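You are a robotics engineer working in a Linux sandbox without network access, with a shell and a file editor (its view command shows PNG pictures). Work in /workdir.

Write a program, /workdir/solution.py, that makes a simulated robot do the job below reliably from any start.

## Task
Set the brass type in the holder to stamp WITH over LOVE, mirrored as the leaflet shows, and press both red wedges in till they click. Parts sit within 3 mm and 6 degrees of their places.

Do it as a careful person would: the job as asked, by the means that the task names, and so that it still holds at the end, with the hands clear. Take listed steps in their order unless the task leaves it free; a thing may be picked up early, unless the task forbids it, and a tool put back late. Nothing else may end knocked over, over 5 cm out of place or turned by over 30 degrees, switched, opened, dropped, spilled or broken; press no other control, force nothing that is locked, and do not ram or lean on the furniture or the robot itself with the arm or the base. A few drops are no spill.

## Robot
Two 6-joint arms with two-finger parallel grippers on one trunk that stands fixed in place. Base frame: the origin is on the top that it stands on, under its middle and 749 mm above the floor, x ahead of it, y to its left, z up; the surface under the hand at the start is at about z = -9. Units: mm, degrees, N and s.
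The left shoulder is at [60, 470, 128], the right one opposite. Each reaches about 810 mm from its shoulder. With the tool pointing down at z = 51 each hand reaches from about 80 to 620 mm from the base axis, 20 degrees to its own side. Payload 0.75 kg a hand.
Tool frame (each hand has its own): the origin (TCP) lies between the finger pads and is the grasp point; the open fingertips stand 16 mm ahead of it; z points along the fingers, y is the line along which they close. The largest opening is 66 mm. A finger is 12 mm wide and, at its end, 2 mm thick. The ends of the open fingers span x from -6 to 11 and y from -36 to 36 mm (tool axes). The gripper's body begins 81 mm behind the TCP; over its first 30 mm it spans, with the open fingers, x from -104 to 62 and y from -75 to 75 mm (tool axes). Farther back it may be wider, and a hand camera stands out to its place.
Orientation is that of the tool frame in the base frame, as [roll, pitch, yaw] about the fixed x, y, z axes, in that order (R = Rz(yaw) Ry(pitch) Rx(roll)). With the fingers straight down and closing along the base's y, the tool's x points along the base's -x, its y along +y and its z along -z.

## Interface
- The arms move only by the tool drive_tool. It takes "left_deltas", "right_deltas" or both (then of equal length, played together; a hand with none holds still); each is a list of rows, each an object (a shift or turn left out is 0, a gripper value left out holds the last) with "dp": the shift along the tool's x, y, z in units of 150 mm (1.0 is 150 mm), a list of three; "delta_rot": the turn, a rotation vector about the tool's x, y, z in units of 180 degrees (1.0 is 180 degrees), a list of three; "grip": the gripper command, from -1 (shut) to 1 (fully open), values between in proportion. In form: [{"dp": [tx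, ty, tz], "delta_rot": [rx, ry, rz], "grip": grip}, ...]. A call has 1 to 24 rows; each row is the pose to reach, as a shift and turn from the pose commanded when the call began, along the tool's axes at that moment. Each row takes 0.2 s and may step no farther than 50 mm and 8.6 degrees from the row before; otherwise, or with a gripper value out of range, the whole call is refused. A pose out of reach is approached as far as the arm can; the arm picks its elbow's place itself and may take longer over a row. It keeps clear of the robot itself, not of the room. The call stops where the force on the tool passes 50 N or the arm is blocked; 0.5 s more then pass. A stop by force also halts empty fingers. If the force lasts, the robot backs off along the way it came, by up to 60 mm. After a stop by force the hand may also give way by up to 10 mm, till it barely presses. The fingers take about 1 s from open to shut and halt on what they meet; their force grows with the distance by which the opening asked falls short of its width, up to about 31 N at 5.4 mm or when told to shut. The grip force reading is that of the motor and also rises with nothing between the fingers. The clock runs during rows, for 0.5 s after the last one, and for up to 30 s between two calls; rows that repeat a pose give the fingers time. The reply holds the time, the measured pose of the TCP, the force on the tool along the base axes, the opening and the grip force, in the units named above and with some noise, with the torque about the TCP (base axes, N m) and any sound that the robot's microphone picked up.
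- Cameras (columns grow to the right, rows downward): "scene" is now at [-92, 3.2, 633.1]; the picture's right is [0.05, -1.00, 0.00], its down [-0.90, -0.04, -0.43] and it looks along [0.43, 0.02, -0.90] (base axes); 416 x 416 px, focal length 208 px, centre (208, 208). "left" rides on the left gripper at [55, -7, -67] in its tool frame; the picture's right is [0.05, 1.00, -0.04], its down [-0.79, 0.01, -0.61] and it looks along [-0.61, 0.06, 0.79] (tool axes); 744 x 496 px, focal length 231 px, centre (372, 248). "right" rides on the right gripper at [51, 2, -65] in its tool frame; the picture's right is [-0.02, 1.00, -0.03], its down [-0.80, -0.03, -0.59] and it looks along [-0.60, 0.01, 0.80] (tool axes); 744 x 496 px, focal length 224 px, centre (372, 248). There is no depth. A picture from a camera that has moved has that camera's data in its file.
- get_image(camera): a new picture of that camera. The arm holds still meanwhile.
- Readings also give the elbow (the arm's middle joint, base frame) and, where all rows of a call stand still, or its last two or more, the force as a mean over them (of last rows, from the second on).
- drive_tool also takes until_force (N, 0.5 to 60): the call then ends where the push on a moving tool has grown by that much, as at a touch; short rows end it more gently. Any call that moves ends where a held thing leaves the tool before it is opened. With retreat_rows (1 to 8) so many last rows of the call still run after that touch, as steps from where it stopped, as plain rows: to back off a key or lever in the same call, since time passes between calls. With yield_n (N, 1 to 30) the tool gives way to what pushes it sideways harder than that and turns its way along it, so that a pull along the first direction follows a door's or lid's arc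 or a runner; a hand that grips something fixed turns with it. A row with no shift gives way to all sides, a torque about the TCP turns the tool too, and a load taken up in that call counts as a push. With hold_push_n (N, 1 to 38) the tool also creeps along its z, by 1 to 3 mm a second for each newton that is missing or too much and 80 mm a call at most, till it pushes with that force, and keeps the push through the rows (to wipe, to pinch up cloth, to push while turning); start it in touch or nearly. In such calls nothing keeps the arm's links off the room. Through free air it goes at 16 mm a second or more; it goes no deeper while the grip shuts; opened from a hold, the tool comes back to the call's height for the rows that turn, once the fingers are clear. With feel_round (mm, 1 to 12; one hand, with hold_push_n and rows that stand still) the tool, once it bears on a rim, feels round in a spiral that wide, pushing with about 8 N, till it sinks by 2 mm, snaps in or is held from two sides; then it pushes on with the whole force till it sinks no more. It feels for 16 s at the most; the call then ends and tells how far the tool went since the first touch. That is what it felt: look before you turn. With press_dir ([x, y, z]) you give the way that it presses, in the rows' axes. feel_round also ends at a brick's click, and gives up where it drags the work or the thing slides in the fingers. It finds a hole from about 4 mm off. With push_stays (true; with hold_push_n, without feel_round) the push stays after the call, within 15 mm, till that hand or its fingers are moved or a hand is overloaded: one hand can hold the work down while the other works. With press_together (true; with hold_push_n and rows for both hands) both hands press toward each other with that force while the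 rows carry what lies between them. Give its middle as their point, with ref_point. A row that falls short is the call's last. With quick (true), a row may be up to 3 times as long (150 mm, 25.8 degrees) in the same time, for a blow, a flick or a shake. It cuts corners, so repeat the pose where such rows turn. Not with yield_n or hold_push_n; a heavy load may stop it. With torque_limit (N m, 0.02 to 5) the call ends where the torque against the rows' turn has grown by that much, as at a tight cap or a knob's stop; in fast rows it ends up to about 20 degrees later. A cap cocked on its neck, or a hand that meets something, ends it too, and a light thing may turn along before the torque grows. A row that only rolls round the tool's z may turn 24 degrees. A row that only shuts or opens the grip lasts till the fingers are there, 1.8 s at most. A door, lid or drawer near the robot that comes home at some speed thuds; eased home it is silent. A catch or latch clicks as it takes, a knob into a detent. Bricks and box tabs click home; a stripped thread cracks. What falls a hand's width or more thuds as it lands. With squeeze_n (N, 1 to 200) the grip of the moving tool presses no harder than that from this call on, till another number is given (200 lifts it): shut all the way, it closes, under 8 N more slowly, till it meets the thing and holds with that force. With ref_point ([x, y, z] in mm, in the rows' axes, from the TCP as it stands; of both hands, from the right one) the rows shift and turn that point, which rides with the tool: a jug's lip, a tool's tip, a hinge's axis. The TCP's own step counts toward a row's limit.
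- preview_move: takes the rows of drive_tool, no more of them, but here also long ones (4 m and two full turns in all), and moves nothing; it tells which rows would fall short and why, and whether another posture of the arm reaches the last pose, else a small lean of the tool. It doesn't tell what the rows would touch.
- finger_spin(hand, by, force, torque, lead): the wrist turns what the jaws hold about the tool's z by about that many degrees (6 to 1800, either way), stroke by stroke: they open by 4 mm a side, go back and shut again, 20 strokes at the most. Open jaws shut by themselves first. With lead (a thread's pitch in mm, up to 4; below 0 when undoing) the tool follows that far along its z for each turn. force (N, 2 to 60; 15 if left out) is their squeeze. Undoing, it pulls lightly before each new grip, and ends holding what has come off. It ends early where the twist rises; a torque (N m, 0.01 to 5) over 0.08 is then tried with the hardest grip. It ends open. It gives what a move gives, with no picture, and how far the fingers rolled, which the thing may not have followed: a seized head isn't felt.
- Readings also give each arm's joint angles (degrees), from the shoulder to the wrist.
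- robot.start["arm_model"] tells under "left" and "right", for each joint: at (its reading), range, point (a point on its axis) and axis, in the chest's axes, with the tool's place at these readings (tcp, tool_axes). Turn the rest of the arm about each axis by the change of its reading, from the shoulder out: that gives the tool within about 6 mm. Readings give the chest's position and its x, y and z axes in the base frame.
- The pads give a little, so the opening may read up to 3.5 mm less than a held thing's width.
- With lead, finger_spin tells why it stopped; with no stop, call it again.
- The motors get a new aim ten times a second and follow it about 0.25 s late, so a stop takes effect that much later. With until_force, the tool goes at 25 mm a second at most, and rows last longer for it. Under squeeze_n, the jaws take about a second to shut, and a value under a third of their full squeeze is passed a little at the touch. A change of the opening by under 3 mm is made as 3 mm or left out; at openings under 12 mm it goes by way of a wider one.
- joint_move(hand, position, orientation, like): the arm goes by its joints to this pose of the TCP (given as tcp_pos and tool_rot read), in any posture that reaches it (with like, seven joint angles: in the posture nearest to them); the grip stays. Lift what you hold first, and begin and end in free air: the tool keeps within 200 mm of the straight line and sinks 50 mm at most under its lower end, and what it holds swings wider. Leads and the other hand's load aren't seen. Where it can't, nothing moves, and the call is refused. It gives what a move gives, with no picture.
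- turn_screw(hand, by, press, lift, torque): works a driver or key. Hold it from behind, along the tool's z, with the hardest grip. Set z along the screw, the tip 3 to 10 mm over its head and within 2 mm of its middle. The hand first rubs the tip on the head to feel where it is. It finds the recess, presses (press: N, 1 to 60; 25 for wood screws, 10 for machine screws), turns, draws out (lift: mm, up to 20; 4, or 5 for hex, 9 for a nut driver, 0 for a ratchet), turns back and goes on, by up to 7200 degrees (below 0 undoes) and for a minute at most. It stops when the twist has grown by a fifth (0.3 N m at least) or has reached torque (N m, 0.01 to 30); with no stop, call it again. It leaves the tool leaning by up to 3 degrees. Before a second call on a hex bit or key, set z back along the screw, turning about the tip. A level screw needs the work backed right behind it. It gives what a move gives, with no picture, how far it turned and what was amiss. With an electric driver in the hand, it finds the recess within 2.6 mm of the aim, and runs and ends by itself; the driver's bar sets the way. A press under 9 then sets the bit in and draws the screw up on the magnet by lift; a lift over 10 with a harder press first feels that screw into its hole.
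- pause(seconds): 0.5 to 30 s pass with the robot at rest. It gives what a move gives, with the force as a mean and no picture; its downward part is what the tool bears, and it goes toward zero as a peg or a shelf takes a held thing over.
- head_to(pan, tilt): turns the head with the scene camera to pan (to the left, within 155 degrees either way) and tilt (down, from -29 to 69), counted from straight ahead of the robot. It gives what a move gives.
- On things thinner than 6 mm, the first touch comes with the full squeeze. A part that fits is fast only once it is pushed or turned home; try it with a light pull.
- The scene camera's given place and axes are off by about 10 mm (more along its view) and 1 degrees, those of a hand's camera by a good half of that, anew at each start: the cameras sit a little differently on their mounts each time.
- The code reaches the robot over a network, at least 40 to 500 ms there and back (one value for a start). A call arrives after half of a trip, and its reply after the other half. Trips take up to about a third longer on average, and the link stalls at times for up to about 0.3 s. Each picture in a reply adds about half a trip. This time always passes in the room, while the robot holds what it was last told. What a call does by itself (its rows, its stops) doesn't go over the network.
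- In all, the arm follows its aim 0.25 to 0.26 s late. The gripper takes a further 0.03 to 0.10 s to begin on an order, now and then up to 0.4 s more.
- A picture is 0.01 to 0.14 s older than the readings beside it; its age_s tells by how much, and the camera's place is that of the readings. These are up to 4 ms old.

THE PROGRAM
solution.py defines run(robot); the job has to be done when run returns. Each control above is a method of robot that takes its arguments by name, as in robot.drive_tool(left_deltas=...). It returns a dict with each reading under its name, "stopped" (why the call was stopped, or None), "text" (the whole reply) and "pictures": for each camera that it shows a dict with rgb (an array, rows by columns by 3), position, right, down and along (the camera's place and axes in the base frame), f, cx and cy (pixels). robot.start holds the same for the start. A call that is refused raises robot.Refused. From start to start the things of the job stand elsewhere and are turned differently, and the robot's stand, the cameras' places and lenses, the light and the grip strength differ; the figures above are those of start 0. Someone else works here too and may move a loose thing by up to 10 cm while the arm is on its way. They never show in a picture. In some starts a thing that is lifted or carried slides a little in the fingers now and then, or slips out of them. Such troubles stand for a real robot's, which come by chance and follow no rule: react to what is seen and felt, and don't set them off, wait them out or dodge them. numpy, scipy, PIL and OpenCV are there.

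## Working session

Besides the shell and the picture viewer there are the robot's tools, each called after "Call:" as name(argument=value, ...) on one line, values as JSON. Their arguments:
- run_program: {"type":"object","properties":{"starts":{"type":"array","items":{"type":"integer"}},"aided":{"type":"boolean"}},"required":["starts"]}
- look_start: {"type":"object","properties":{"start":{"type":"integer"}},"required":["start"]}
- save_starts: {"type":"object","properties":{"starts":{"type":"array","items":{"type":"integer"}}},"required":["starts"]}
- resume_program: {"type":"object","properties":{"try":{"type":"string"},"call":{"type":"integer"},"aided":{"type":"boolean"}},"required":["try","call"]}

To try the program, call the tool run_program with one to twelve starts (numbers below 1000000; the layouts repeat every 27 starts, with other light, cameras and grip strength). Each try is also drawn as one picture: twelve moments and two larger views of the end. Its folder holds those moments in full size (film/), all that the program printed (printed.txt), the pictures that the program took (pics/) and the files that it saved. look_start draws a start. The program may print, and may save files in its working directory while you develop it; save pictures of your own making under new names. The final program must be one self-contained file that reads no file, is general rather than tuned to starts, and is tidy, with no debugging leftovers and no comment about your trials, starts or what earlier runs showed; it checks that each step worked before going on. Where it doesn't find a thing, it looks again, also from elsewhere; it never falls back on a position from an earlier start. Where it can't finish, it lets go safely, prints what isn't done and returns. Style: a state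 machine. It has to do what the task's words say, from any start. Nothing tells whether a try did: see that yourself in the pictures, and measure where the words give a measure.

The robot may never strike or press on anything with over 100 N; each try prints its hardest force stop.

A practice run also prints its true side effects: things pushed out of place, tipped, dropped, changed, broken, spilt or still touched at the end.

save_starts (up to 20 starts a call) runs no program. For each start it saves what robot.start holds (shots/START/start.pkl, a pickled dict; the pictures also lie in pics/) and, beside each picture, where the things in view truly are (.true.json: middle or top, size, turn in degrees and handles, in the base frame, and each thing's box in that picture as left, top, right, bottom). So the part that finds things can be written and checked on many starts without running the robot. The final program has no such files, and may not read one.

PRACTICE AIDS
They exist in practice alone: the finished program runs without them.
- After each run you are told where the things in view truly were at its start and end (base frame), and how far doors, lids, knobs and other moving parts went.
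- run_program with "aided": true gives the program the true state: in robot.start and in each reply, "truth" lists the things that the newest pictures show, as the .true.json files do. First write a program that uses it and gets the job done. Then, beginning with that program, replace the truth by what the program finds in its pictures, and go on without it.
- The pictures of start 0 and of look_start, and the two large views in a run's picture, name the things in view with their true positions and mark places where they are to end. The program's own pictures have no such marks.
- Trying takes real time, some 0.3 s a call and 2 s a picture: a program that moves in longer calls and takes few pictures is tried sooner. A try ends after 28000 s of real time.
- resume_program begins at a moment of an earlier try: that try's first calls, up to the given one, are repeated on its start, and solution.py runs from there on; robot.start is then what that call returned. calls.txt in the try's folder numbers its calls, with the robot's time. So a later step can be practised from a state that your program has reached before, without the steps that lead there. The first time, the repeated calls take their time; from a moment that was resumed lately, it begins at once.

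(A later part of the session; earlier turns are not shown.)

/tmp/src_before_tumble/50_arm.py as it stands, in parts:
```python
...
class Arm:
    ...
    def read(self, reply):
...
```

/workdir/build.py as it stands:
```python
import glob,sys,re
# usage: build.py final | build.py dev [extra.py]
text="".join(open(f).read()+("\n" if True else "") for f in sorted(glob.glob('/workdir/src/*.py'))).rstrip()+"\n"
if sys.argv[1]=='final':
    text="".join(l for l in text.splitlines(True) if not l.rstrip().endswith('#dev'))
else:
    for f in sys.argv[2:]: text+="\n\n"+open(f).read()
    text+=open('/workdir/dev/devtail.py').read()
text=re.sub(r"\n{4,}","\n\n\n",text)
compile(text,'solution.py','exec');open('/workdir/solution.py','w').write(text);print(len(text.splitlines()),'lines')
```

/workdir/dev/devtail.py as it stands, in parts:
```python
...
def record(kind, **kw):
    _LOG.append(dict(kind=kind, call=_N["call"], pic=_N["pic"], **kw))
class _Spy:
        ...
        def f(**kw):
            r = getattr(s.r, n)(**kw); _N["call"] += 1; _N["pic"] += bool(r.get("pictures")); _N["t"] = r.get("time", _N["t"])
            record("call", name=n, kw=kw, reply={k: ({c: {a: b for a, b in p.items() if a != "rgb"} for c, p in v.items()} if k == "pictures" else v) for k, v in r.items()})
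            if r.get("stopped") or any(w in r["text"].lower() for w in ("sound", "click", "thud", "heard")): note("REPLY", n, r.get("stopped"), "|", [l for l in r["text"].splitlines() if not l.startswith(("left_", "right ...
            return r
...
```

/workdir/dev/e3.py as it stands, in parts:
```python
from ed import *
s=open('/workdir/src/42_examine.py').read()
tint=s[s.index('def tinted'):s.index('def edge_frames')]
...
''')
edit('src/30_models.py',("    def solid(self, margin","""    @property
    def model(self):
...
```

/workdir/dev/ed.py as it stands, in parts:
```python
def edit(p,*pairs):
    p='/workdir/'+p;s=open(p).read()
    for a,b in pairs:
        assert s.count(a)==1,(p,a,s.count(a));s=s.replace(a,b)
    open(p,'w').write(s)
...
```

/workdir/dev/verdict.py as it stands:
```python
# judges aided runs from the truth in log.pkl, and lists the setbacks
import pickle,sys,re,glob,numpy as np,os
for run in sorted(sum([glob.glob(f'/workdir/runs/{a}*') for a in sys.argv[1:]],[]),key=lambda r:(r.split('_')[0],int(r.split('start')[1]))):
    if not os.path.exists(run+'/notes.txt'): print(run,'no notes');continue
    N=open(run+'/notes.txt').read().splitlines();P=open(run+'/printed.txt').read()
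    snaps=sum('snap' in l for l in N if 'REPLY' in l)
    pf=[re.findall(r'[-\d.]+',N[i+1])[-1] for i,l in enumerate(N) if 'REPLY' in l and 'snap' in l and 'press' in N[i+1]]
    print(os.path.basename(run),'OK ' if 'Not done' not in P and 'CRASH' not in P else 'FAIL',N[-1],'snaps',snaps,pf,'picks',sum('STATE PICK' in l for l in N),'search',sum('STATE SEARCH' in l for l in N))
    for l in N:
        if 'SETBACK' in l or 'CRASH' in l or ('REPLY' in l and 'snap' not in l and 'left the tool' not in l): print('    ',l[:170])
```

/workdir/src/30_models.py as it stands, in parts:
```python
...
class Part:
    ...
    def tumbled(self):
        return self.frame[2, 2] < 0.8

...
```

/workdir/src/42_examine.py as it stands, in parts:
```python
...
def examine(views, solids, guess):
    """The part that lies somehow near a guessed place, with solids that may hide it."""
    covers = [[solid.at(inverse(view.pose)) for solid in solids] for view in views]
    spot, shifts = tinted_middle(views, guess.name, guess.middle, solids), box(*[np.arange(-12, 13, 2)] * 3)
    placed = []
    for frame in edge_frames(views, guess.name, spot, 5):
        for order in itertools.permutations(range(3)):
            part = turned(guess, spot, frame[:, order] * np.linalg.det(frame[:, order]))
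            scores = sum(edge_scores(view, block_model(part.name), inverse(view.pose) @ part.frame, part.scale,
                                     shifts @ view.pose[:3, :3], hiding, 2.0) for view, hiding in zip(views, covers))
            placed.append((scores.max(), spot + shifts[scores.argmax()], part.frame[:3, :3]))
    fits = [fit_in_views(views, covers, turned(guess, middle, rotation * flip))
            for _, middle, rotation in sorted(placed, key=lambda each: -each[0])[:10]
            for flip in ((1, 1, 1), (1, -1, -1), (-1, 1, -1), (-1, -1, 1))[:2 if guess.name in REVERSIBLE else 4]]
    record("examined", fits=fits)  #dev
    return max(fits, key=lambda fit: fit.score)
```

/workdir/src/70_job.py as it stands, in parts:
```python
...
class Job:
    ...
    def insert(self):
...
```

Call:
run_program(starts=[7,10,11,12,13,14], aided=true)

```text
start 7: the program crashed; ended at 544 s after 295 calls; force stops 0; side effects: none; picture: runs/020_start7/film.png
truly, at the start (base frame, mm): letter w type middle [343.0, 272.0, 13.0], turned 125.0 degrees; letter i type middle [325.0, -295.0, 13.0], turned -10.0 degrees; letter t type middle [364.0, 344.0, 13.0], turned -11.0 degrees; letter h type middle [230.0, -209.0, 13.0], turned -71.0 degrees; letter l type middle [256.0, 217.0, 13.0], turned 165.0 degrees; letter o type middle [253.0, -266.0, 13.0], turned -166.0 degrees; letter v type middle [237.0, -342.0, 13.0], turned 29.0 degrees; letter e type middle [294.0, 355.0, 13.0], turned -32.0 degrees; locking wedge middle [359.0, -82.0, 4.0], turned -125.0 degrees; locking wedge middle [346.0, -351.0, 12.0], turned -69.0 degrees; letter f type middle [324.0, -199.0, 12.0], turned -88.0 degrees; type setting leaflet middle [550.0,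 -4.0, 121.0], turned -97.0 degrees; letter n type middle [361.0, 192.0, 11.0], turned -95.0 degrees; letter a type middle [275.0, 276.0, 12.0], turned -95.0 degrees; wooden type tray middle [281.0, -278.0, 0.0], turned -88.0 degrees; wooden type tray middle [321.0, 272.0, 0.0], turned -95.0 degrees
truly, at the end (base frame, mm): letter w type middle [307.0, -34.0, 20.0], turned -96.0 degrees; letter i type middle [310.0, -11.0, 20.0], turned 84.0 degrees; letter t type middle [312.0, 6.0, 20.0], turned -96.0 degrees; letter h type middle [314.0, 29.0, 20.0], turned -96.0 degrees; letter l type middle [255.0, -34.0, 20.0], turned -96.0 degrees; letter o type middle [258.0, -12.0, 20.0], turned -96.0 degrees; letter v type middle [260.0, 14.0, 20.0], turned -96.0 degrees; letter e type middle [263.0, 37.0, 20.0], turned -97.0 degrees; locking wedge middle [359.0, -82.0, 4.0], turned -125.0 degrees; locking wedge middle [317.0, 51.0, 20.0], turned 84.0 degrees; letter f type middle [324.0, -199.0, 12.0], turned -88.0 degrees; wooden type tray middle [281.0, -278.0, 0.0], turned -88.0 degrees; type setting leaflet middle [550.0, -4.0, 121.0], turned -97.0 degrees; letter n type middle [361.0, 192.0, 11.0], turned -95.0 degrees; letter a type middle [275.0, 276.0, 12.0], turned -95.0 degrees; wooden type tray middle [321.0, 272.0, 0.0], turned -95.0 degrees
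CRASH in run
    state = getattr(job, state.name.lower())()
  File "solution.py", line 1839, in plan
    self.transfer = plan_transfer(self.room, self.arms, self.part, goal, self.failed)
                    ~~~~~~~~~~~~~^^^^^^^^^^^^^^^^^^^^^^^^^^^^^^^^^^^^^^^^^^^^^^^^^^^^
  File "solution.py", line 1410, in plan_transfer
    rests = [UPRIGHT] + part.tumbled * [ON_SIDE, ON_SIDE.T, rot_x(np.arctan2(*part.frame[2, 1:3].round()))]
                        ~~~~~~~~~~~~~^~~~~~~~~~~~~~~~~~~~~~~~~~~~~~~~~~~~~~~~~~~~~~~~~~~~~~~~~~~~~~~~~~~~~~
TypeError: can't multiply sequence by non-int of type 'numpy.bool'

Traceback (most recent call last):
  File "solution.py", line 2012, in run
    _pickle.dump(_LOG, open("log.pkl", "wb")); open("notes.txt", "w").write("\n".join(_OUT) + "\n")
    ~~~~~~~~~~~~^^^^^^^^^^^^^^^^^^^^^^^^^^^^^
_pickle.PicklingError: Can't pickle <class '<run_path>.Part'>: import of module '<run_path>' failed

start 10: the program ran to its end; ended at 157 s after 69 calls; force stops 0; side effects: none; picture: runs/020_start10/film.png
truly, at the start (base frame, mm): letter w type middle [326.0, 386.0, 15.0], turned 146.0 degrees; letter i type middle [307.0, -208.0, 15.0], turned 66.0 degrees; letter t type middle [259.0, 421.0, 15.0], turned -105.0 degrees; letter h type middle [201.0, -133.0, 15.0], turned -2.0 degrees; letter l type middle [303.0, 445.0, 15.0], turned 140.0 degrees; letter o type middle [255.0, 306.0, 15.0], turned 107.0 degrees; letter v type middle [186.0, -280.0, 15.0], turned 109.0 degrees; letter e type middle [210.0, -221.0, 15.0], turned 84.0 degrees; locking wedge middle [155.0, 171.0, 6.0], turned -62.0 degrees; locking wedge middle [301.0, -292.0, 14.0], turned 109.0 degrees; glue remover bottle middle [442.0, -292.0,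 111.0], turned -43.0 degrees; glue bottle middle [463.0, 375.0, 85.0], turned -13.0 degrees; letter a type middle [248.0, 372.0, 14.0], turned -88.0 degrees; wooden type tray middle [290.0, 373.0, 3.0], turned -88.0 degrees; letter n type middle [335.0, 302.0, 15.0], turned -88.0 degrees; framed proof middle [596.0, -240.0, 46.0], turned -93.0 degrees
truly, at the end (base frame, mm): letter w type middle [347.0, 64.0, 22.0], turned -84.0 degrees; letter i type middle [307.0, -208.0, 15.0], turned 66.0 degrees; letter t type middle [259.0, 421.0, 15.0], turned -105.0 degrees; letter h type middle [201.0, -133.0, 15.0], turned -2.0 degrees; letter l type middle [303.0, 445.0, 15.0], turned 140.0 degrees; letter o type middle [255.0, 306.0, 15.0], turned 107.0 degrees; letter v type middle [186.0, -280.0, 15.0], turned 109.0 degrees; letter e type middle [210.0, -221.0, 15.0], turned 84.0 degrees; locking wedge middle [155.0, 171.0, 6.0], turned -62.0 degrees; locking wedge middle [301.0, -292.0, 14.0], turned 109.0 degrees; letter f type middle [292.0, -137.0, 15.0], turned -90.0 degrees; wooden type tray middle [250.0, -210.0, 3.0], turned -90.0 degrees; glue remover bottle middle [442.0, -292.0, 111.0], turned -43.0 degrees; glue bottle middle [463.0, 375.0, 85.0], turned -13.0 degrees; letter a type middle [249.0, 372.0, 14.0], turned -88.0 degrees; framed proof middle [596.0, -240.0, 46.0], turned -93.0 degrees
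CRASH in run
    state = getattr(job, state.name.lower())()
  File "solution.py", line 1839, in plan
    self.transfer = plan_transfer(self.room, self.arms, self.part, goal, self.failed)
                    ~~~~~~~~~~~~~^^^^^^^^^^^^^^^^^^^^^^^^^^^^^^^^^^^^^^^^^^^^^^^^^^^^
  File "solution.py", line 1410, in plan_transfer
    rests = [UPRIGHT] + part.tumbled * [ON_SIDE, ON_SIDE.T, rot_x(np.arctan2(*part.frame[2, 1:3].round()))]
                        ~~~~~~~~~~~~~^~~~~~~~~~~~~~~~~~~~~~~~~~~~~~~~~~~~~~~~~~~~~~~~~~~~~~~~~~~~~~~~~~~~~~
TypeError: can't multiply sequence by non-int of type 'numpy.bool'

[69 p24 156s] cpu 10.2

start 11: the program crashed; ended at 588 s after 302 calls; force stops 0; side effects: none; picture: runs/020_start11/film.png
truly, at the start (base frame, mm): letter w type middle [375.0, 338.0, 7.0], turned 39.0 degrees; letter i type middle [313.0, -225.0, 7.0], turned 4.0 degrees; letter t type middle [352.0, 417.0, 7.0], turned 69.0 degrees; letter h type middle [230.0, -140.0, 7.0], turned 2.0 degrees; letter l type middle [288.0, 265.0, 7.0], turned 127.0 degrees; letter o type middle [252.0, 409.0, 7.0], turned -72.0 degrees; letter v type middle [235.0, -256.0, 7.0], turned 168.0 degrees; letter e type middle [240.0, -194.0, 7.0], turned -108.0 degrees; locking wedge middle [501.0, 127.0, -1.0], turned 73.0 degrees; locking wedge middle [315.0, -285.0, 6.0], turned -65.0 degrees; framed proof middle [620.0, -402.0, 37.0], turned -84.0 degrees; letter a type middle [279.0, 337.0, 7.0], turned -76.0 degrees; letter n type middle [384.0, 289.0, 7.0], turned -76.0 degrees; wooden type tray middle [323.0, 348.0, -5.0], turned -76.0 degrees; wooden type tray middle [275.0, -201.0, -5.0], turned -92.0 degrees; letter f type middle [323.0,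 -131.0, 6.0], turned -92.0 degrees
truly, at the end (base frame, mm): letter w type middle [387.0, -3.0, 15.0], turned -96.0 degrees; letter i type middle [389.0, 19.0, 15.0], turned -96.0 degrees; letter t type middle [390.0, 36.0, 15.0], turned -96.0 degrees; letter h type middle [393.0, 58.0, 15.0], turned -96.0 degrees; letter l type middle [335.0, -4.0, 15.0], turned -96.0 degrees; letter o type middle [338.0, 18.0, 15.0], turned -96.0 degrees; letter v type middle [340.0, 44.0, 15.0], turned -96.0 degrees; letter e type middle [343.0, 66.0, 15.0], turned -96.0 degrees; locking wedge middle [501.0, 127.0, -1.0], turned 73.0 degrees; locking wedge middle [396.0, 80.0, 14.0], turned 84.0 degrees; letter n type middle [384.0, 289.0, 7.0], turned -76.0 degrees; type setting leaflet middle [626.0, -11.0, 130.0], turned -96.0 degrees; wooden type tray middle [323.0, 348.0, -5.0], turned -76.0 degrees; letter a type middle [279.0, 337.0, 7.0], turned -76.0 degrees; letter f type middle [323.0, -131.0, 6.0], turned -92.0 degrees; wooden type tray middle [275.0, -201.0, -5.0], turned -92.0 degrees
CRASH in run
    state = getattr(job, state.name.lower())()
  File "solution.py", line 1839, in plan
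    self.transfer = plan_transfer(self.room, self.arms, self.part, goal, self.failed)
                    ~~~~~~~~~~~~~^^^^^^^^^^^^^^^^^^^^^^^^^^^^^^^^^^^^^^^^^^^^^^^^^^^^
  File "solution.py", line 1410, in plan_transfer
    rests = [UPRIGHT] + part.tumbled * [ON_SIDE, ON_SIDE.T, rot_x(np.arctan2(*part.frame[2, 1:3].round()))]
                        ~~~~~~~~~~~~~^~~~~~~~~~~~~~~~~~~~~~~~~~~~~~~~~~~~~~~~~~~~~~~~~~~~~~~~~~~~~~~~~~~~~~
TypeError: can't multiply sequence by non-int of type 'numpy.bool'

Traceback (most recent call last):
  File "solution.py", line 2012, in run
    _pickle.dump(_LOG, open("log.pkl", "wb")); open("notes.txt", "w").write("\n".join(_OUT) + "\n")
    ~~~~~~~~~~~~^^^^^^^^^^^^^^^^^^^^^^^^^^^^^
_pickle.PicklingError: Can't pickle <class '<run_path>.Part'>: import of module '<run_path>' failed

start 12: the program ran to its end; ended at 275 s after 142 calls; force stops 0; side effects: none; picture: runs/020_start12/film.png
truly, at the start (base frame, mm): letter w type middle [327.0, 328.0, 11.0], turned -69.0 degrees; letter i type middle [364.0, -249.0, 11.0], turned -164.0 degrees; letter t type middle [378.0, -320.0, 11.0], turned -78.0 degrees; letter h type middle [223.0, 411.0, 11.0], turned 156.0 degrees; letter l type middle [337.0, 420.0, 11.0], turned 23.0 degrees; letter o type middle [329.0, -329.0, 11.0], turned -113.0 degrees; letter v type middle [295.0, -179.0, 11.0], turned 102.0 degrees; letter e type middle [258.0, 273.0, 11.0], turned -80.0 degrees; locking wedge middle [156.0, 24.0, 2.0], turned -9.0 degrees; locking wedge middle [286.0, -257.0, 10.0], turned -105.0 degrees; letter n type middle [321.0, 272.0, 11.0], turned -88.0 degrees; glue bottle middle [207.0, 154.0, 80.0], turned 67.0 degrees; letter f type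 middle [372.0, -159.0, 10.0], turned -84.0 degrees; wooden type tray middle [276.0, 349.0, -1.0], turned -88.0 degrees; wooden type tray middle [338.0, -241.0, -1.0], turned -84.0 degrees; letter a type middle [235.0, 347.0, 11.0], turned -88.0 degrees
truly, at the end (base frame, mm): letter w type middle [381.0, 14.0, 17.0], turned -84.0 degrees; letter i type middle [379.0, 34.0, 17.0], turned -84.0 degrees; letter t type middle [377.0, 50.0, 17.0], turned -84.0 degrees; letter h type middle [375.0, 71.0, 17.0], turned 95.0 degrees; letter l type middle [337.0, 420.0, 11.0], turned 23.0 degrees; letter o type middle [329.0, -328.0, 11.0], turned -113.0 degrees; letter v type middle [295.0, -179.0, 11.0], turned 102.0 degrees; letter e type middle [258.0, 273.0, 11.0], turned -80.0 degrees; locking wedge middle [156.0, 24.0, 2.0], turned -9.0 degrees; locking wedge middle [286.0, -257.0, 10.0], turned -105.0 degrees; wooden type tray middle [338.0, -241.0, -1.0], turned -84.0 degrees; letter f type middle [372.0, -159.0, 10.0], turned -84.0 degrees; letter a type middle [235.0, 347.0, 11.0], turned -88.0 degrees; wooden type tray middle [276.0, 349.0, -1.0], turned -88.0 degrees; letter n type middle [321.0, 272.0, 11.0], turned -88.0 degrees; glue bottle middle [207.0, 154.0, 80.0], turned 67.0 degrees
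CRASH in run
    state = getattr(job, state.name.lower())()
  File "solution.py", line 1839, in plan
    self.transfer = plan_transfer(self.room, self.arms, self.part, goal, self.failed)
                    ~~~~~~~~~~~~~^^^^^^^^^^^^^^^^^^^^^^^^^^^^^^^^^^^^^^^^^^^^^^^^^^^^
  File "solution.py", line 1410, in plan_transfer
    rests = [UPRIGHT] + part.tumbled * [ON_SIDE, ON_SIDE.T, rot_x(np.arctan2(*part.frame[2, 1:3].round()))]
                        ~~~~~~~~~~~~~^~~~~~~~~~~~~~~~~~~~~~~~~~~~~~~~~~~~~~~~~~~~~~~~~~~~~~~~~~~~~~~~~~~~~~
TypeError: can't multiply sequence by non-int of type 'numpy.bool'

[142 p51 274s] cpu 14.4

start 13: the program ran to its end; ended at 447 s after 247 calls; force stops 0; side effects: none; picture: runs/020_start13/film.png
truly, at the start (base frame, mm): letter w type middle [297.0, 279.0, 14.0], turned -144.0 degrees; letter i type middle [106.0, -225.0, 14.0], turned -41.0 degrees; letter t type middle [190.0, 278.0, 14.0], turned -10.0 degrees; letter h type middle [219.0, 400.0, 14.0], turned 128.0 degrees; letter l type middle [309.0, 345.0, 14.0], turned -125.0 degrees; letter o type middle [43.0, -171.0, 14.0], turned -51.0 degrees; letter v type middle [77.0, -308.0, 14.0], turned 163.0 degrees; letter e type middle [40.0, -228.0, 14.0], turned -54.0 degrees; locking wedge middle [328.0, 42.0, 5.0], turned -49.0 degrees; locking wedge middle [160.0, -282.0, 13.0], turned -110.0 degrees; framed proof middle [435.0, -310.0, 44.0], turned -106.0 degrees; letter n type middle [283.0, 235.0, 14.0], turned -103.0 degrees; letter a type middle [214.0, 324.0, 12.0], turned -103.0 degrees; wooden type tray middle [257.0, 314.0, 1.0], turned -103.0 degrees; glue remover bottle middle [457.0, 495.0, 109.0], turned -31.0 degrees;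 type setting leaflet middle [482.0, 61.0, 123.0], turned -91.0 degrees
truly, at the end (base frame, mm): letter w type middle [240.0, 26.0, 21.0], turned -91.0 degrees; letter i type middle [241.0, 48.0, 21.0], turned 89.0 degrees; letter t type middle [242.0, 65.0, 21.0], turned -91.0 degrees; letter h type middle [242.0, 88.0, 21.0], turned 89.0 degrees; letter l type middle [190.0, 21.0, 21.0], turned -91.0 degrees; letter o type middle [190.0, 43.0, 21.0], turned -91.0 degrees; letter v type middle [191.0, 69.0, 21.0], turned -91.0 degrees; letter e type middle [40.0, -228.0, 14.0], turned -54.0 degrees; locking wedge middle [328.0, 42.0, 5.0], turned -49.0 degrees; locking wedge middle [242.0, 110.0, 21.0], turned 89.0 degrees; wooden type tray middle [90.0, -223.0, 1.0], turned -81.0 degrees; letter f type middle [122.0, -146.0, 12.0], turned -81.0 degrees; glue remover bottle middle [457.0, 495.0, 109.0], turned -31.0 degrees; letter a type middle [214.0, 324.0, 12.0], turned -103.0 degrees; wooden type tray middle [257.0, 314.0, 1.0], turned -103.0 degrees; letter n type middle [283.0, 235.0, 14.0], turned -103.0 degrees
CRASH in run
    state = getattr(job, state.name.lower())()
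  File "solution.py", line 1839, in plan
    self.transfer = plan_transfer(self.room, self.arms, self.part, goal, self.failed)
                    ~~~~~~~~~~~~~^^^^^^^^^^^^^^^^^^^^^^^^^^^^^^^^^^^^^^^^^^^^^^^^^^^^
  File "solution.py", line 1410, in plan_transfer
    rests = [UPRIGHT] + part.tumbled * [ON_SIDE, ON_SIDE.T, rot_x(np.arctan2(*part.frame[2, 1:3].round()))]
                        ~~~~~~~~~~~~~^~~~~~~~~~~~~~~~~~~~~~~~~~~~~~~~~~~~~~~~~~~~~~~~~~~~~~~~~~~~~~~~~~~~~~
TypeError: can't multiply sequence by non-int of type 'numpy.bool'

[247 p88 447s] cpu 20.4

start 14: the program ran to its end; ended at 566 s after 278 calls; force stops 0; side effects: the hand isn't clear of ft h; picture: runs/020_start14/film.png
truly, at the start (base frame, mm): letter w type middle [340.0, 358.0, 14.0], turned -16.0 degrees; letter i type middle [344.0, -267.0, 14.0], turned -177.0 degrees; letter t type middle [303.0, 401.0, 14.0], turned -157.0 degrees; letter h type middle [294.0, -329.0, 14.0], turned -116.0 degrees; letter l type middle [273.0, -288.0, 14.0], turned -69.0 degrees; letter o type middle [263.0, -179.0, 14.0], turned 174.0 degrees; letter v type middle [227.0, 379.0, 14.0], turned 145.0 degrees; letter e type middle [278.0, 235.0, 14.0], turned -166.0 degrees; locking wedge middle [376.0, 25.0, 6.0], turned -83.0 degrees; locking wedge middle [380.0, -304.0, 13.0], turned -150.0 degrees; glue bottle middle [405.0, 560.0, 84.0], turned 78.0 degrees; glue remover bottle middle [515.0, 457.0, 110.0], turned -101.0 degrees; wooden type tray middle [315.0, -262.0, 2.0], turned -72.0 degrees; framed proof middle [593.0, -324.0, 46.0], turned -117.0 degrees; letter a type middle [262.0, 318.0, 14.0], turned -76.0 degrees; wooden type tray middle [303.0, 328.0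, 2.0], turned -76.0 degrees
truly, at the end (base frame, mm): letter w type middle [325.0, 14.0, 22.0], turned -88.0 degrees; letter i type middle [324.0, 35.0, 22.0], turned 92.0 degrees; letter t type middle [324.0, 52.0, 22.0], turned -88.0 degrees; letter h type middle [322.0, 74.0, 22.0], turned 93.0 degrees; letter l type middle [277.0, 7.0, 22.0], turned -87.0 degrees; letter o type middle [276.0, 27.0, 22.0], turned -87.0 degrees; letter v type middle [275.0, 52.0, 22.0], turned -87.0 degrees; letter e type middle [275.0, 73.0, 22.0], turned -87.0 degrees; locking wedge middle [376.0, 25.0, 6.0], turned -83.0 degrees; locking wedge middle [322.0, 94.0, 21.0], turned 92.0 degrees; letter f type middle [332.0, -177.0, 14.0], turned -72.0 degrees; type setting leaflet middle [556.0, 74.0, 138.0], turned -89.0 degrees; letter n type middle [362.0, 264.0, 15.0], turned -76.0 degrees; glue bottle middle [153.0, 205.0, 84.0], turned -128.0 degrees; wooden type tray middle [315.0, -262.0, 2.0], turned -72.0 degrees; letter a type middle [262.0, 318.0, 14.0], turned -76.0 degrees
CRASH in run
    state = getattr(job, state.name.lower())()
  File "solution.py", line 1839, in plan
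    self.transfer = plan_transfer(self.room, self.arms, self.part, goal, self.failed)
                    ~~~~~~~~~~~~~^^^^^^^^^^^^^^^^^^^^^^^^^^^^^^^^^^^^^^^^^^^^^^^^^^^^
  File "solution.py", line 1410, in plan_transfer
    rests = [UPRIGHT] + part.tumbled * [ON_SIDE, ON_SIDE.T, rot_x(np.arctan2(*part.frame[2, 1:3].round()))]
                        ~~~~~~~~~~~~~^~~~~~~~~~~~~~~~~~~~~~~~~~~~~~~~~~~~~~~~~~~~~~~~~~~~~~~~~~~~~~~~~~~~~~
TypeError: can't multiply sequence by non-int of type 'numpy.bool'

[278 p97 565s] cpu 22.1
```

```bash
cd /workdir && python3 - <<'E'
import sys; sys.path.insert(0,'dev')
from ed import *
help(edit)
E
cat dev/ed.py; python3 dev/verdict.py 020; grep -n "STATE\|examined\|plan \|SETBACK" runs/020_start12/notes.txt | tail -30
```

```text
Help on function edit in module ed:

edit(p, *pairs)

def edit(p,*pairs):
    p='/workdir/'+p;s=open(p).read()
    for a,b in pairs:
        assert s.count(a)==1,(p,a,s.count(a));s=s.replace(a,b)
    open(p,'w').write(s)
def between(p,a,b,new):
    p='/workdir/'+p;s=open(p).read();i=s.index(a);j=len(s) if b is None else s.index(b,i+1)
    open(p,'w').write(s[:i]+new+s[j:])
/workdir/runs/020_start7 no notes
020_start10 FAIL [69 p24 156s] cpu 10.2 snaps 0 [] picks 1 search 0
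     [69 p24 156s] CRASH Traceback (most recent call last): File "solution.py", line 2009, in run try: _run(_Spy(robot)) ~~~~^^^^^^^^^^^^^ File "solution.py", line 1977, in ru
/workdir/runs/020_start11 no notes
020_start12 FAIL [142 p51 274s] cpu 14.4 snaps 0 [] picks 4 search 0
     [142 p51 274s] CRASH Traceback (most recent call last): File "solution.py", line 2009, in run try: _run(_Spy(robot)) ~~~~^^^^^^^^^^^^^ File "solution.py", line 1977, in r
020_start13 FAIL [247 p88 447s] cpu 20.4 snaps 1 ['18.3'] picks 8 search 0
     [247 p88 447s] CRASH Traceback (most recent call last): File "solution.py", line 2009, in run try: _run(_Spy(robot)) ~~~~^^^^^^^^^^^^^ File "solution.py", line 1977, in r
020_start14 FAIL [278 p97 565s] cpu 22.1 snaps 1 ['28.2'] picks 9 search 0
     [278 p97 565s] CRASH Traceback (most recent call last): File "solution.py", line 2009, in run try: _run(_Spy(robot)) ~~~~^^^^^^^^^^^^^ File "solution.py", line 1977, in r
52:[43 p15 106s] STATE PLAN
53:[43 p15 106s] plan W left costs 0.00966 0.00443 0 grasp z [ 0. 0. -1.] to [379.76 17.43 7.68] [0. 0. 1.]
54:[43 p15 106s] STATE PICK
61:[52 p19 116s] STATE INSERT
76:[62 p22 134s] STATE CHECK_SLOT
80:[63 p23 134s] STATE CHOOSE
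81:[63 p23 134s] STATE INSPECT
88:[67 p24 144s] STATE PLAN
89:[67 p24 144s] plan I right costs 0.267 4.34 0 grasp z [ 0.17 -0. -0.98] to [377.55 38.07 7.32] [0. 0. 1.]
90:[67 p24 144s] STATE PICK
97:[77 p28 162s] STATE INSERT
115:[89 p31 189s] STATE CHECK_SLOT
119:[90 p32 189s] STATE CHOOSE
120:[90 p32 189s] STATE INSPECT
124:[93 p33 194s] STATE PLAN
125:[93 p33 194s] plan T right costs 0.101 0.749 0 grasp z [-0.26 0. -0.97] to [375.31 53.83 7.02] [0. 0. 1.]
126:[93 p33 194s] STATE PICK
133:[102 p37 206s] STATE INSERT
148:[113 p40 225s] STATE CHECK_SLOT
152:[114 p41 225s] STATE CHOOSE
153:[114 p41 225s] STATE INSPECT
155:[118 p42 235s] STATE PLAN
156:[118 p42 235s] plan H left costs 0.0113 0.0327 0 grasp z [ 0.09 -0. -1. ] to [373.12 74.56 7.18] [0. 0. 1.]
157:[118 p42 235s] STATE PICK
164:[127 p46 245s] STATE INSERT
179:[138 p49 265s] STATE CHECK_SLOT
183:[139 p50 265s] STATE CHOOSE
184:[139 p50 265s] STATE INSPECT
188:[142 p51 274s] STATE PLAN
189:[142 p51 274s] CRASH Traceback (most recent call last): File "solution.py", line 2009, in run try: _run(_Spy(robot)) ~~~~^^^^^^^^^^^^^ File "solution.py", line 1977, in run state = getattr(job, state.name.lower())() File "solution.py", line 1839, in plan self.transfer = plan_transfer(self.room, self.arms, self.part, goal, self.failed) ~~~~~~~~~~~~~^^^^^^^^^^^^^^^^^^^^^^^^^^^^^^^^^^^^^^^^^^^^^^^^^^^^ File "solution.py", line 1410, in plan_transfer rests = [UPRIGHT] + part.tumbled * [ON_SIDE, ON_SIDE.T, rot_x(np.arctan2(*part.frame[2, 1:3].round()))] ~~~~~~~~~~~~~^~~~~~~~~~~~~~~~~~~~~~~~~~~~~~~~~~~~~~~~~~~~~~~~~~~~~~~~~~~~~~~~~~~~~~ TypeError: can't multiply sequence by non-int of type 'numpy.bool'
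```

```bash
cd /workdir && python3 - <<'E'
import sys; sys.path.insert(0,'dev')
from ed import *
s=open('src/30_models.py').read()
if "return self.frame[2, 2] < 0.8" in s:
    edit('src/30_models.py',("return self.frame[2, 2] < 0.8","return bool(self.frame[2, 2] < 0.8)"))
s=open('src/42_examine.py').read()
if 'fits=fits)' in s:
    edit('src/42_examine.py',('record("examined", fits=fits)','record("examined", fits=[(f.name, f.frame, f.score) for f in fits])'))
E
python3 build.py dev
```

```text
2027 lines
```

Call:
run_program(starts=[7,10,11,12,13,14], aided=true)

```text
start 7: the program ran to its end; ended at 679 s after 367 calls; force stops 0; side effects: none; picture: runs/021_start7/film.png
truly, at the start (base frame, mm): letter w type middle [343.0, 272.0, 13.0], turned 125.0 degrees; letter i type middle [325.0, -295.0, 13.0], turned -10.0 degrees; letter t type middle [364.0, 344.0, 13.0], turned -11.0 degrees; letter h type middle [230.0, -209.0, 13.0], turned -71.0 degrees; letter l type middle [256.0, 217.0, 13.0], turned 165.0 degrees; letter o type middle [253.0, -266.0, 13.0], turned -166.0 degrees; letter v type middle [237.0, -342.0, 13.0], turned 29.0 degrees; letter e type middle [294.0, 355.0, 13.0], turned -32.0 degrees; locking wedge middle [359.0, -82.0, 4.0], turned -125.0 degrees; locking wedge middle [346.0, -351.0, 12.0], turned -69.0 degrees; letter f type middle [324.0, -199.0, 12.0], turned -88.0 degrees; type setting leaflet middle [550.0, -4.0, 121.0], turned -97.0 degrees; letter n type middle [361.0, 192.0, 11.0], turned -95.0 degrees; letter a type middle [275.0, 276.0, 12.0], turned -95.0 degrees; wooden type tray middle [281.0, -278.0, 0.0], turned -88.0 degrees; wooden type tray middle [321.0, 272.0, 0.0], turned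 -95.0 degrees
truly, at the end (base frame, mm): letter w type middle [308.0, -34.0, 20.0], turned -96.0 degrees; letter i type middle [310.0, -11.0, 20.0], turned 84.0 degrees; letter t type middle [312.0, 6.0, 20.0], turned -96.0 degrees; letter h type middle [314.0, 29.0, 20.0], turned -96.0 degrees; letter l type middle [255.0, -34.0, 20.0], turned -96.0 degrees; letter o type middle [258.0, -12.0, 20.0], turned -96.0 degrees; letter v type middle [261.0, 14.0, 20.0], turned -96.0 degrees; letter e type middle [263.0, 37.0, 20.0], turned -96.0 degrees; locking wedge middle [266.0, 57.0, 20.0], turned 82.0 degrees; locking wedge middle [317.0, 51.0, 20.0], turned 84.0 degrees; letter a type middle [275.0, 276.0, 12.0], turned -95.0 degrees; wooden type tray middle [281.0, -278.0, 0.0], turned -88.0 degrees; wooden type tray middle [321.0, 272.0, 0.0], turned -95.0 degrees; framed proof middle [522.0, -437.0, 47.0], turned -146.0 degrees; letter f type middle [324.0, -199.0, 12.0], turned -88.0 degrees; letter n type middle [361.0, 192.0, 11.0], turned -95.0 degrees
INSERT: the right arm was stopped: stopped in row 14 (right hand): the held thing left the tool; the commanded pose is now the measured one
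[367 p124 679s] cpu 29.2

start 10: the program ran to its end; ended at 690 s after 369 calls; force stops 0; side effects: none; picture: runs/021_start10/film.png
truly, at the start (base frame, mm): letter w type middle [326.0, 386.0, 15.0], turned 146.0 degrees; letter i type middle [307.0, -208.0, 15.0], turned 66.0 degrees; letter t type middle [259.0, 421.0, 15.0], turned -105.0 degrees; letter h type middle [201.0, -133.0, 15.0], turned -2.0 degrees; letter l type middle [303.0, 445.0, 15.0], turned 140.0 degrees; letter o type middle [255.0, 306.0, 15.0], turned 107.0 degrees; letter v type middle [186.0, -280.0, 15.0], turned 109.0 degrees; letter e type middle [210.0, -221.0, 15.0], turned 84.0 degrees; locking wedge middle [155.0, 171.0, 6.0], turned -62.0 degrees; locking wedge middle [301.0, -292.0, 14.0], turned 109.0 degrees; glue remover bottle middle [442.0, -292.0, 111.0], turned -43.0 degrees; glue bottle middle [463.0, 375.0, 85.0], turned -13.0 degrees; letter a type middle [248.0, 372.0, 14.0], turned -88.0 degrees; wooden type tray middle [290.0, 373.0, 3.0], turned -88.0 degrees; letter n type middle [335.0, 302.0, 15.0], turned -88.0 degrees; framed proof middle [596.0, -240.0, 46.0], turned -93.0 degrees
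truly, at the end (base frame, mm): letter w type middle [347.0, 64.0, 22.0], turned -84.0 degrees; letter i type middle [345.0, 86.0, 22.0], turned 96.0 degrees; letter t type middle [343.0, 102.0, 22.0], turned -84.0 degrees; letter h type middle [341.0, 124.0, 22.0], turned -84.0 degrees; letter l type middle [299.0, 54.0, 22.0], turned -84.0 degrees; letter o type middle [297.0, 75.0, 22.0], turned 96.0 degrees; letter v type middle [294.0, 99.0, 22.0], turned -84.0 degrees; letter e type middle [292.0, 122.0, 22.0], turned -84.0 degrees; locking wedge middle [291.0, 140.0, 22.0], turned 97.0 degrees; locking wedge middle [339.0, 144.0, 22.0], turned 96.0 degrees; glue bottle middle [463.0, 375.0, 85.0], turned -13.0 degrees; letter a type middle [249.0, 372.0, 14.0], turned -88.0 degrees; wooden type tray middle [290.0, 373.0, 3.0], turned -88.0 degrees; glue remover bottle middle [442.0, -292.0, 111.0], turned -43.0 degrees; letter n type middle [335.0, 302.0, 15.0], turned -88.0 degrees; wooden type tray middle [250.0, -210.0, 3.0], turned -90.0 degrees
PICK: the I is no longer where it was
[369 p128 690s] cpu 27

start 11: the program ran to its end; ended at 748 s after 383 calls; force stops 0; side effects: none; picture: runs/021_start11/film.png
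truly, at the start (base frame, mm): letter w type middle [375.0, 338.0, 7.0], turned 39.0 degrees; letter i type middle [313.0, -225.0, 7.0], turned 4.0 degrees; letter t type middle [352.0, 417.0, 7.0], turned 69.0 degrees; letter h type middle [230.0, -140.0, 7.0], turned 2.0 degrees; letter l type middle [288.0, 265.0, 7.0], turned 127.0 degrees; letter o type middle [252.0, 409.0, 7.0], turned -72.0 degrees; letter v type middle [235.0, -256.0, 7.0], turned 168.0 degrees; letter e type middle [240.0, -194.0, 7.0], turned -108.0 degrees; locking wedge middle [501.0, 127.0, -1.0], turned 73.0 degrees; locking wedge middle [315.0, -285.0, 6.0], turned -65.0 degrees; framed proof middle [620.0, -402.0, 37.0], turned -84.0 degrees; letter a type middle [279.0, 337.0, 7.0], turned -76.0 degrees; letter n type middle [384.0, 289.0, 7.0], turned -76.0 degrees; wooden type tray middle [323.0, 348.0, -5.0], turned -76.0 degrees; wooden type tray middle [275.0, -201.0, -5.0], turned -92.0 degrees; letter f type middle [323.0, -131.0, 6.0], turned -92.0 degrees
truly, at the end (base frame, mm): letter w type middle [386.0, -3.0, 15.0], turned -96.0 degrees; letter i type middle [389.0, 19.0, 15.0], turned -96.0 degrees; letter t type middle [391.0, 35.0, 15.0], turned -96.0 degrees; letter h type middle [393.0, 58.0, 15.0], turned -96.0 degrees; letter l type middle [335.0, -4.0, 15.0], turned -96.0 degrees; letter o type middle [338.0, 18.0, 15.0], turned -96.0 degrees; letter v type middle [340.0, 44.0, 15.0], turned -96.0 degrees; letter e type middle [343.0, 66.0, 15.0], turned -96.0 degrees; locking wedge middle [345.0, 85.0, 14.0], turned 84.0 degrees; locking wedge middle [396.0, 80.0, 14.0], turned 84.0 degrees; letter a type middle [279.0, 337.0, 7.0], turned -76.0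 degrees; wooden type tray middle [323.0, 348.0, -5.0], turned -76.0 degrees; letter n type middle [384.0, 289.0, 7.0], turned -76.0 degrees; wooden type tray middle [275.0, -201.0, -5.0], turned -92.0 degrees; letter f type middle [323.0, -131.0, 6.0], turned -92.0 degrees; framed proof middle [620.0, -402.0, 37.0], turned -84.0 degrees
PICK: the right arm was stopped: stopped in row 7 (right hand): the held thing left the tool; the commanded pose is now the measured one
PICK: the left hand has no clear path
EXAMINE: the left hand has no clear path
[383 p134 748s] cpu 38.1

start 12: the program ran to its end; ended at 710 s after 376 calls; force stops 0; side effects: none; picture: runs/021_start12/film.png
truly, at the start (base frame, mm): letter w type middle [327.0, 328.0, 11.0], turned -69.0 degrees; letter i type middle [364.0, -249.0, 11.0], turned -164.0 degrees; letter t type middle [378.0, -320.0, 11.0], turned -78.0 degrees; letter h type middle [223.0, 411.0, 11.0], turned 156.0 degrees; letter l type middle [337.0, 420.0, 11.0], turned 23.0 degrees; letter o type middle [329.0, -329.0, 11.0], turned -113.0 degrees; letter v type middle [295.0, -179.0, 11.0], turned 102.0 degrees; letter e type middle [258.0, 273.0, 11.0], turned -80.0 degrees; locking wedge middle [156.0, 24.0, 2.0], turned -9.0 degrees; locking wedge middle [286.0, -257.0, 10.0], turned -105.0 degrees; letter n type middle [321.0, 272.0, 11.0], turned -88.0 degrees; glue bottle middle [207.0, 154.0, 80.0], turned 67.0 degrees; letter f type middle [372.0, -159.0, 10.0], turned -84.0 degrees; wooden type tray middle [276.0, 349.0, -1.0], turned -88.0 degrees; wooden type tray middle [338.0, -241.0, -1.0], turned -84.0 degrees; letter a type middle [235.0, 347.0, 11.0], turned -88.0 degrees
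truly, at the end (base frame, mm): letter w type middle [381.0, 14.0, 17.0], turned -84.0 degrees; letter i type middle [379.0, 34.0, 17.0], turned -84.0 degrees; letter t type middle [377.0, 50.0, 17.0], turned -84.0 degrees; letter h type middle [375.0, 70.0, 17.0], turned 96.0 degrees; letter l type middle [336.0, 4.0, 17.0], turned -84.0 degrees; letter o type middle [333.0, 24.0, 17.0], turned 96.0 degrees; letter v type middle [330.0, 47.0, 17.0], turned -84.0 degrees; letter e type middle [329.0, 68.0, 17.0], turned -84.0 degrees; locking wedge middle [327.0, 85.0, 16.0], turned 96.0 degrees; locking wedge middle [373.0, 90.0, 16.0], turned -84.0 degrees; letter a type middle [235.0, 347.0, 11.0], turned -88.0 degrees; wooden type tray middle [276.0, 349.0, -1.0], turned -88.0 degrees; letter n type middle [321.0, 272.0, 11.0], turned -88.0 degrees; wooden type tray middle [338.0, -241.0, -1.0], turned -84.0 degrees; glue bottle middle [207.0, 154.0, 80.0], turned 67.0 degrees; letter f type middle [372.0, -159.0, 10.0], turned -84.0 degrees
[376 p132 710s] cpu 32.9

start 13: the program ran to its end; ended at 680 s after 373 calls; force stops 0; side effects: none; picture: runs/021_start13/film.png
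truly, at the start (base frame, mm): letter w type middle [297.0, 279.0, 14.0], turned -144.0 degrees; letter i type middle [106.0, -225.0, 14.0], turned -41.0 degrees; letter t type middle [190.0, 278.0, 14.0], turned -10.0 degrees; letter h type middle [219.0, 400.0, 14.0], turned 128.0 degrees; letter l type middle [309.0, 345.0, 14.0], turned -125.0 degrees; letter o type middle [43.0, -171.0, 14.0], turned -51.0 degrees; letter v type middle [77.0, -308.0, 14.0], turned 163.0 degrees; letter e type middle [40.0, -228.0, 14.0], turned -54.0 degrees; locking wedge middle [328.0, 42.0, 5.0], turned -49.0 degrees; locking wedge middle [160.0, -282.0, 13.0], turned -110.0 degrees; framed proof middle [435.0, -310.0, 44.0], turned -106.0 degrees; letter n type middle [283.0, 235.0, 14.0], turned -103.0 degrees; letter a type middle [214.0, 324.0, 12.0], turned -103.0 degrees; wooden type tray middle [257.0, 314.0, 1.0], turned -103.0 degrees; glue remover bottle middle [457.0, 495.0, 109.0], turned -31.0 degrees; type setting leaflet middle [482.0, 61.0, 123.0], turned -91.0 degrees
truly, at the end (base frame, mm): letter w type middle [240.0, 26.0, 21.0], turned -91.0 degrees; letter i type middle [241.0, 48.0, 21.0], turned 89.0 degrees; letter t type middle [242.0, 65.0, 21.0], turned -91.0 degrees; letter h type middle [242.0, 88.0, 21.0], turned 89.0 degrees; letter l type middle [190.0, 21.0, 21.0], turned -91.0 degrees; letter o type middle [191.0, 43.0, 21.0], turned -91.0 degrees; letter v type middle [190.0, 68.0, 21.0], turned -91.0 degrees; letter e type middle [191.0, 91.0, 21.0], turned -91.0 degrees; locking wedge middle [191.0, 111.0, 21.0], turned 91.0 degrees; locking wedge middle [242.0, 110.0, 21.0], turned 88.0 degrees; glue remover bottle middle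 [457.0, 495.0, 109.0], turned -31.0 degrees; letter a type middle [214.0, 324.0, 12.0], turned -103.0 degrees; wooden type tray middle [257.0, 314.0, 1.0], turned -103.0 degrees; framed proof middle [435.0, -310.0, 44.0], turned -106.0 degrees; letter n type middle [283.0, 235.0, 14.0], turned -103.0 degrees; wooden type tray middle [90.0, -223.0, 1.0], turned -81.0 degrees
[373 p131 680s] cpu 31.1

start 14: the program ran to its end; ended at 825 s after 380 calls; force stops 0; side effects: none; picture: runs/021_start14/film.png
truly, at the start (base frame, mm): letter w type middle [340.0, 358.0, 14.0], turned -16.0 degrees; letter i type middle [344.0, -267.0, 14.0], turned -177.0 degrees; letter t type middle [303.0, 401.0, 14.0], turned -157.0 degrees; letter h type middle [294.0, -329.0, 14.0], turned -116.0 degrees; letter l type middle [273.0, -288.0, 14.0], turned -69.0 degrees; letter o type middle [263.0, -179.0, 14.0], turned 174.0 degrees; letter v type middle [227.0, 379.0, 14.0], turned 145.0 degrees; letter e type middle [278.0, 235.0, 14.0], turned -166.0 degrees; locking wedge middle [376.0, 25.0, 6.0], turned -83.0 degrees; locking wedge middle [380.0, -304.0, 13.0], turned -150.0 degrees; glue bottle middle [405.0, 560.0, 84.0], turned 78.0 degrees; glue remover bottle middle [515.0, 457.0, 110.0], turned -101.0 degrees; wooden type tray middle [315.0, -262.0, 2.0], turned -72.0 degrees; framed proof middle [593.0, -324.0, 46.0], turned -117.0 degrees; letter a type middle [262.0, 318.0, 14.0], turned -76.0 degrees; wooden type tray middle [303.0, 328.0, 2.0], turned -76.0 degrees
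truly, at the end (base frame, mm): letter w type middle [325.0, 14.0, 22.0], turned -87.0 degrees; letter i type middle [324.0, 35.0, 22.0], turned 93.0 degrees; letter t type middle [323.0, 52.0, 22.0], turned -87.0 degrees; letter h type middle [322.0, 73.0, 22.0], turned 93.0 degrees; letter l type middle [277.0, 7.0, 22.0], turned -87.0 degrees; letter o type middle [276.0, 27.0, 22.0], turned -87.0 degrees; letter v type middle [275.0, 52.0, 22.0], turned -87.0 degrees; letter e type middle [274.0, 73.0, 22.0], turned -87.0 degrees; locking wedge middle [273.0, 92.0, 21.0], turned -87.0 degrees; locking wedge middle [322.0, 94.0, 21.0], turned 94.0 degrees; glue bottle middle [405.0, 560.0, 84.0], turned 78.0 degrees; glue remover bottle middle [515.0, 457.0, 110.0], turned -101.0 degrees; letter a type middle [262.0, 318.0, 14.0], turned -76.0 degrees; wooden type tray middle [303.0, 328.0, 2.0], turned -76.0 degrees; letter n type middle [362.0, 264.0, 15.0], turned -76.0 degrees; wooden type tray middle [315.0, -262.0, 2.0], turned -72.0 degrees
[380 p130 825s] cpu 35.7
```

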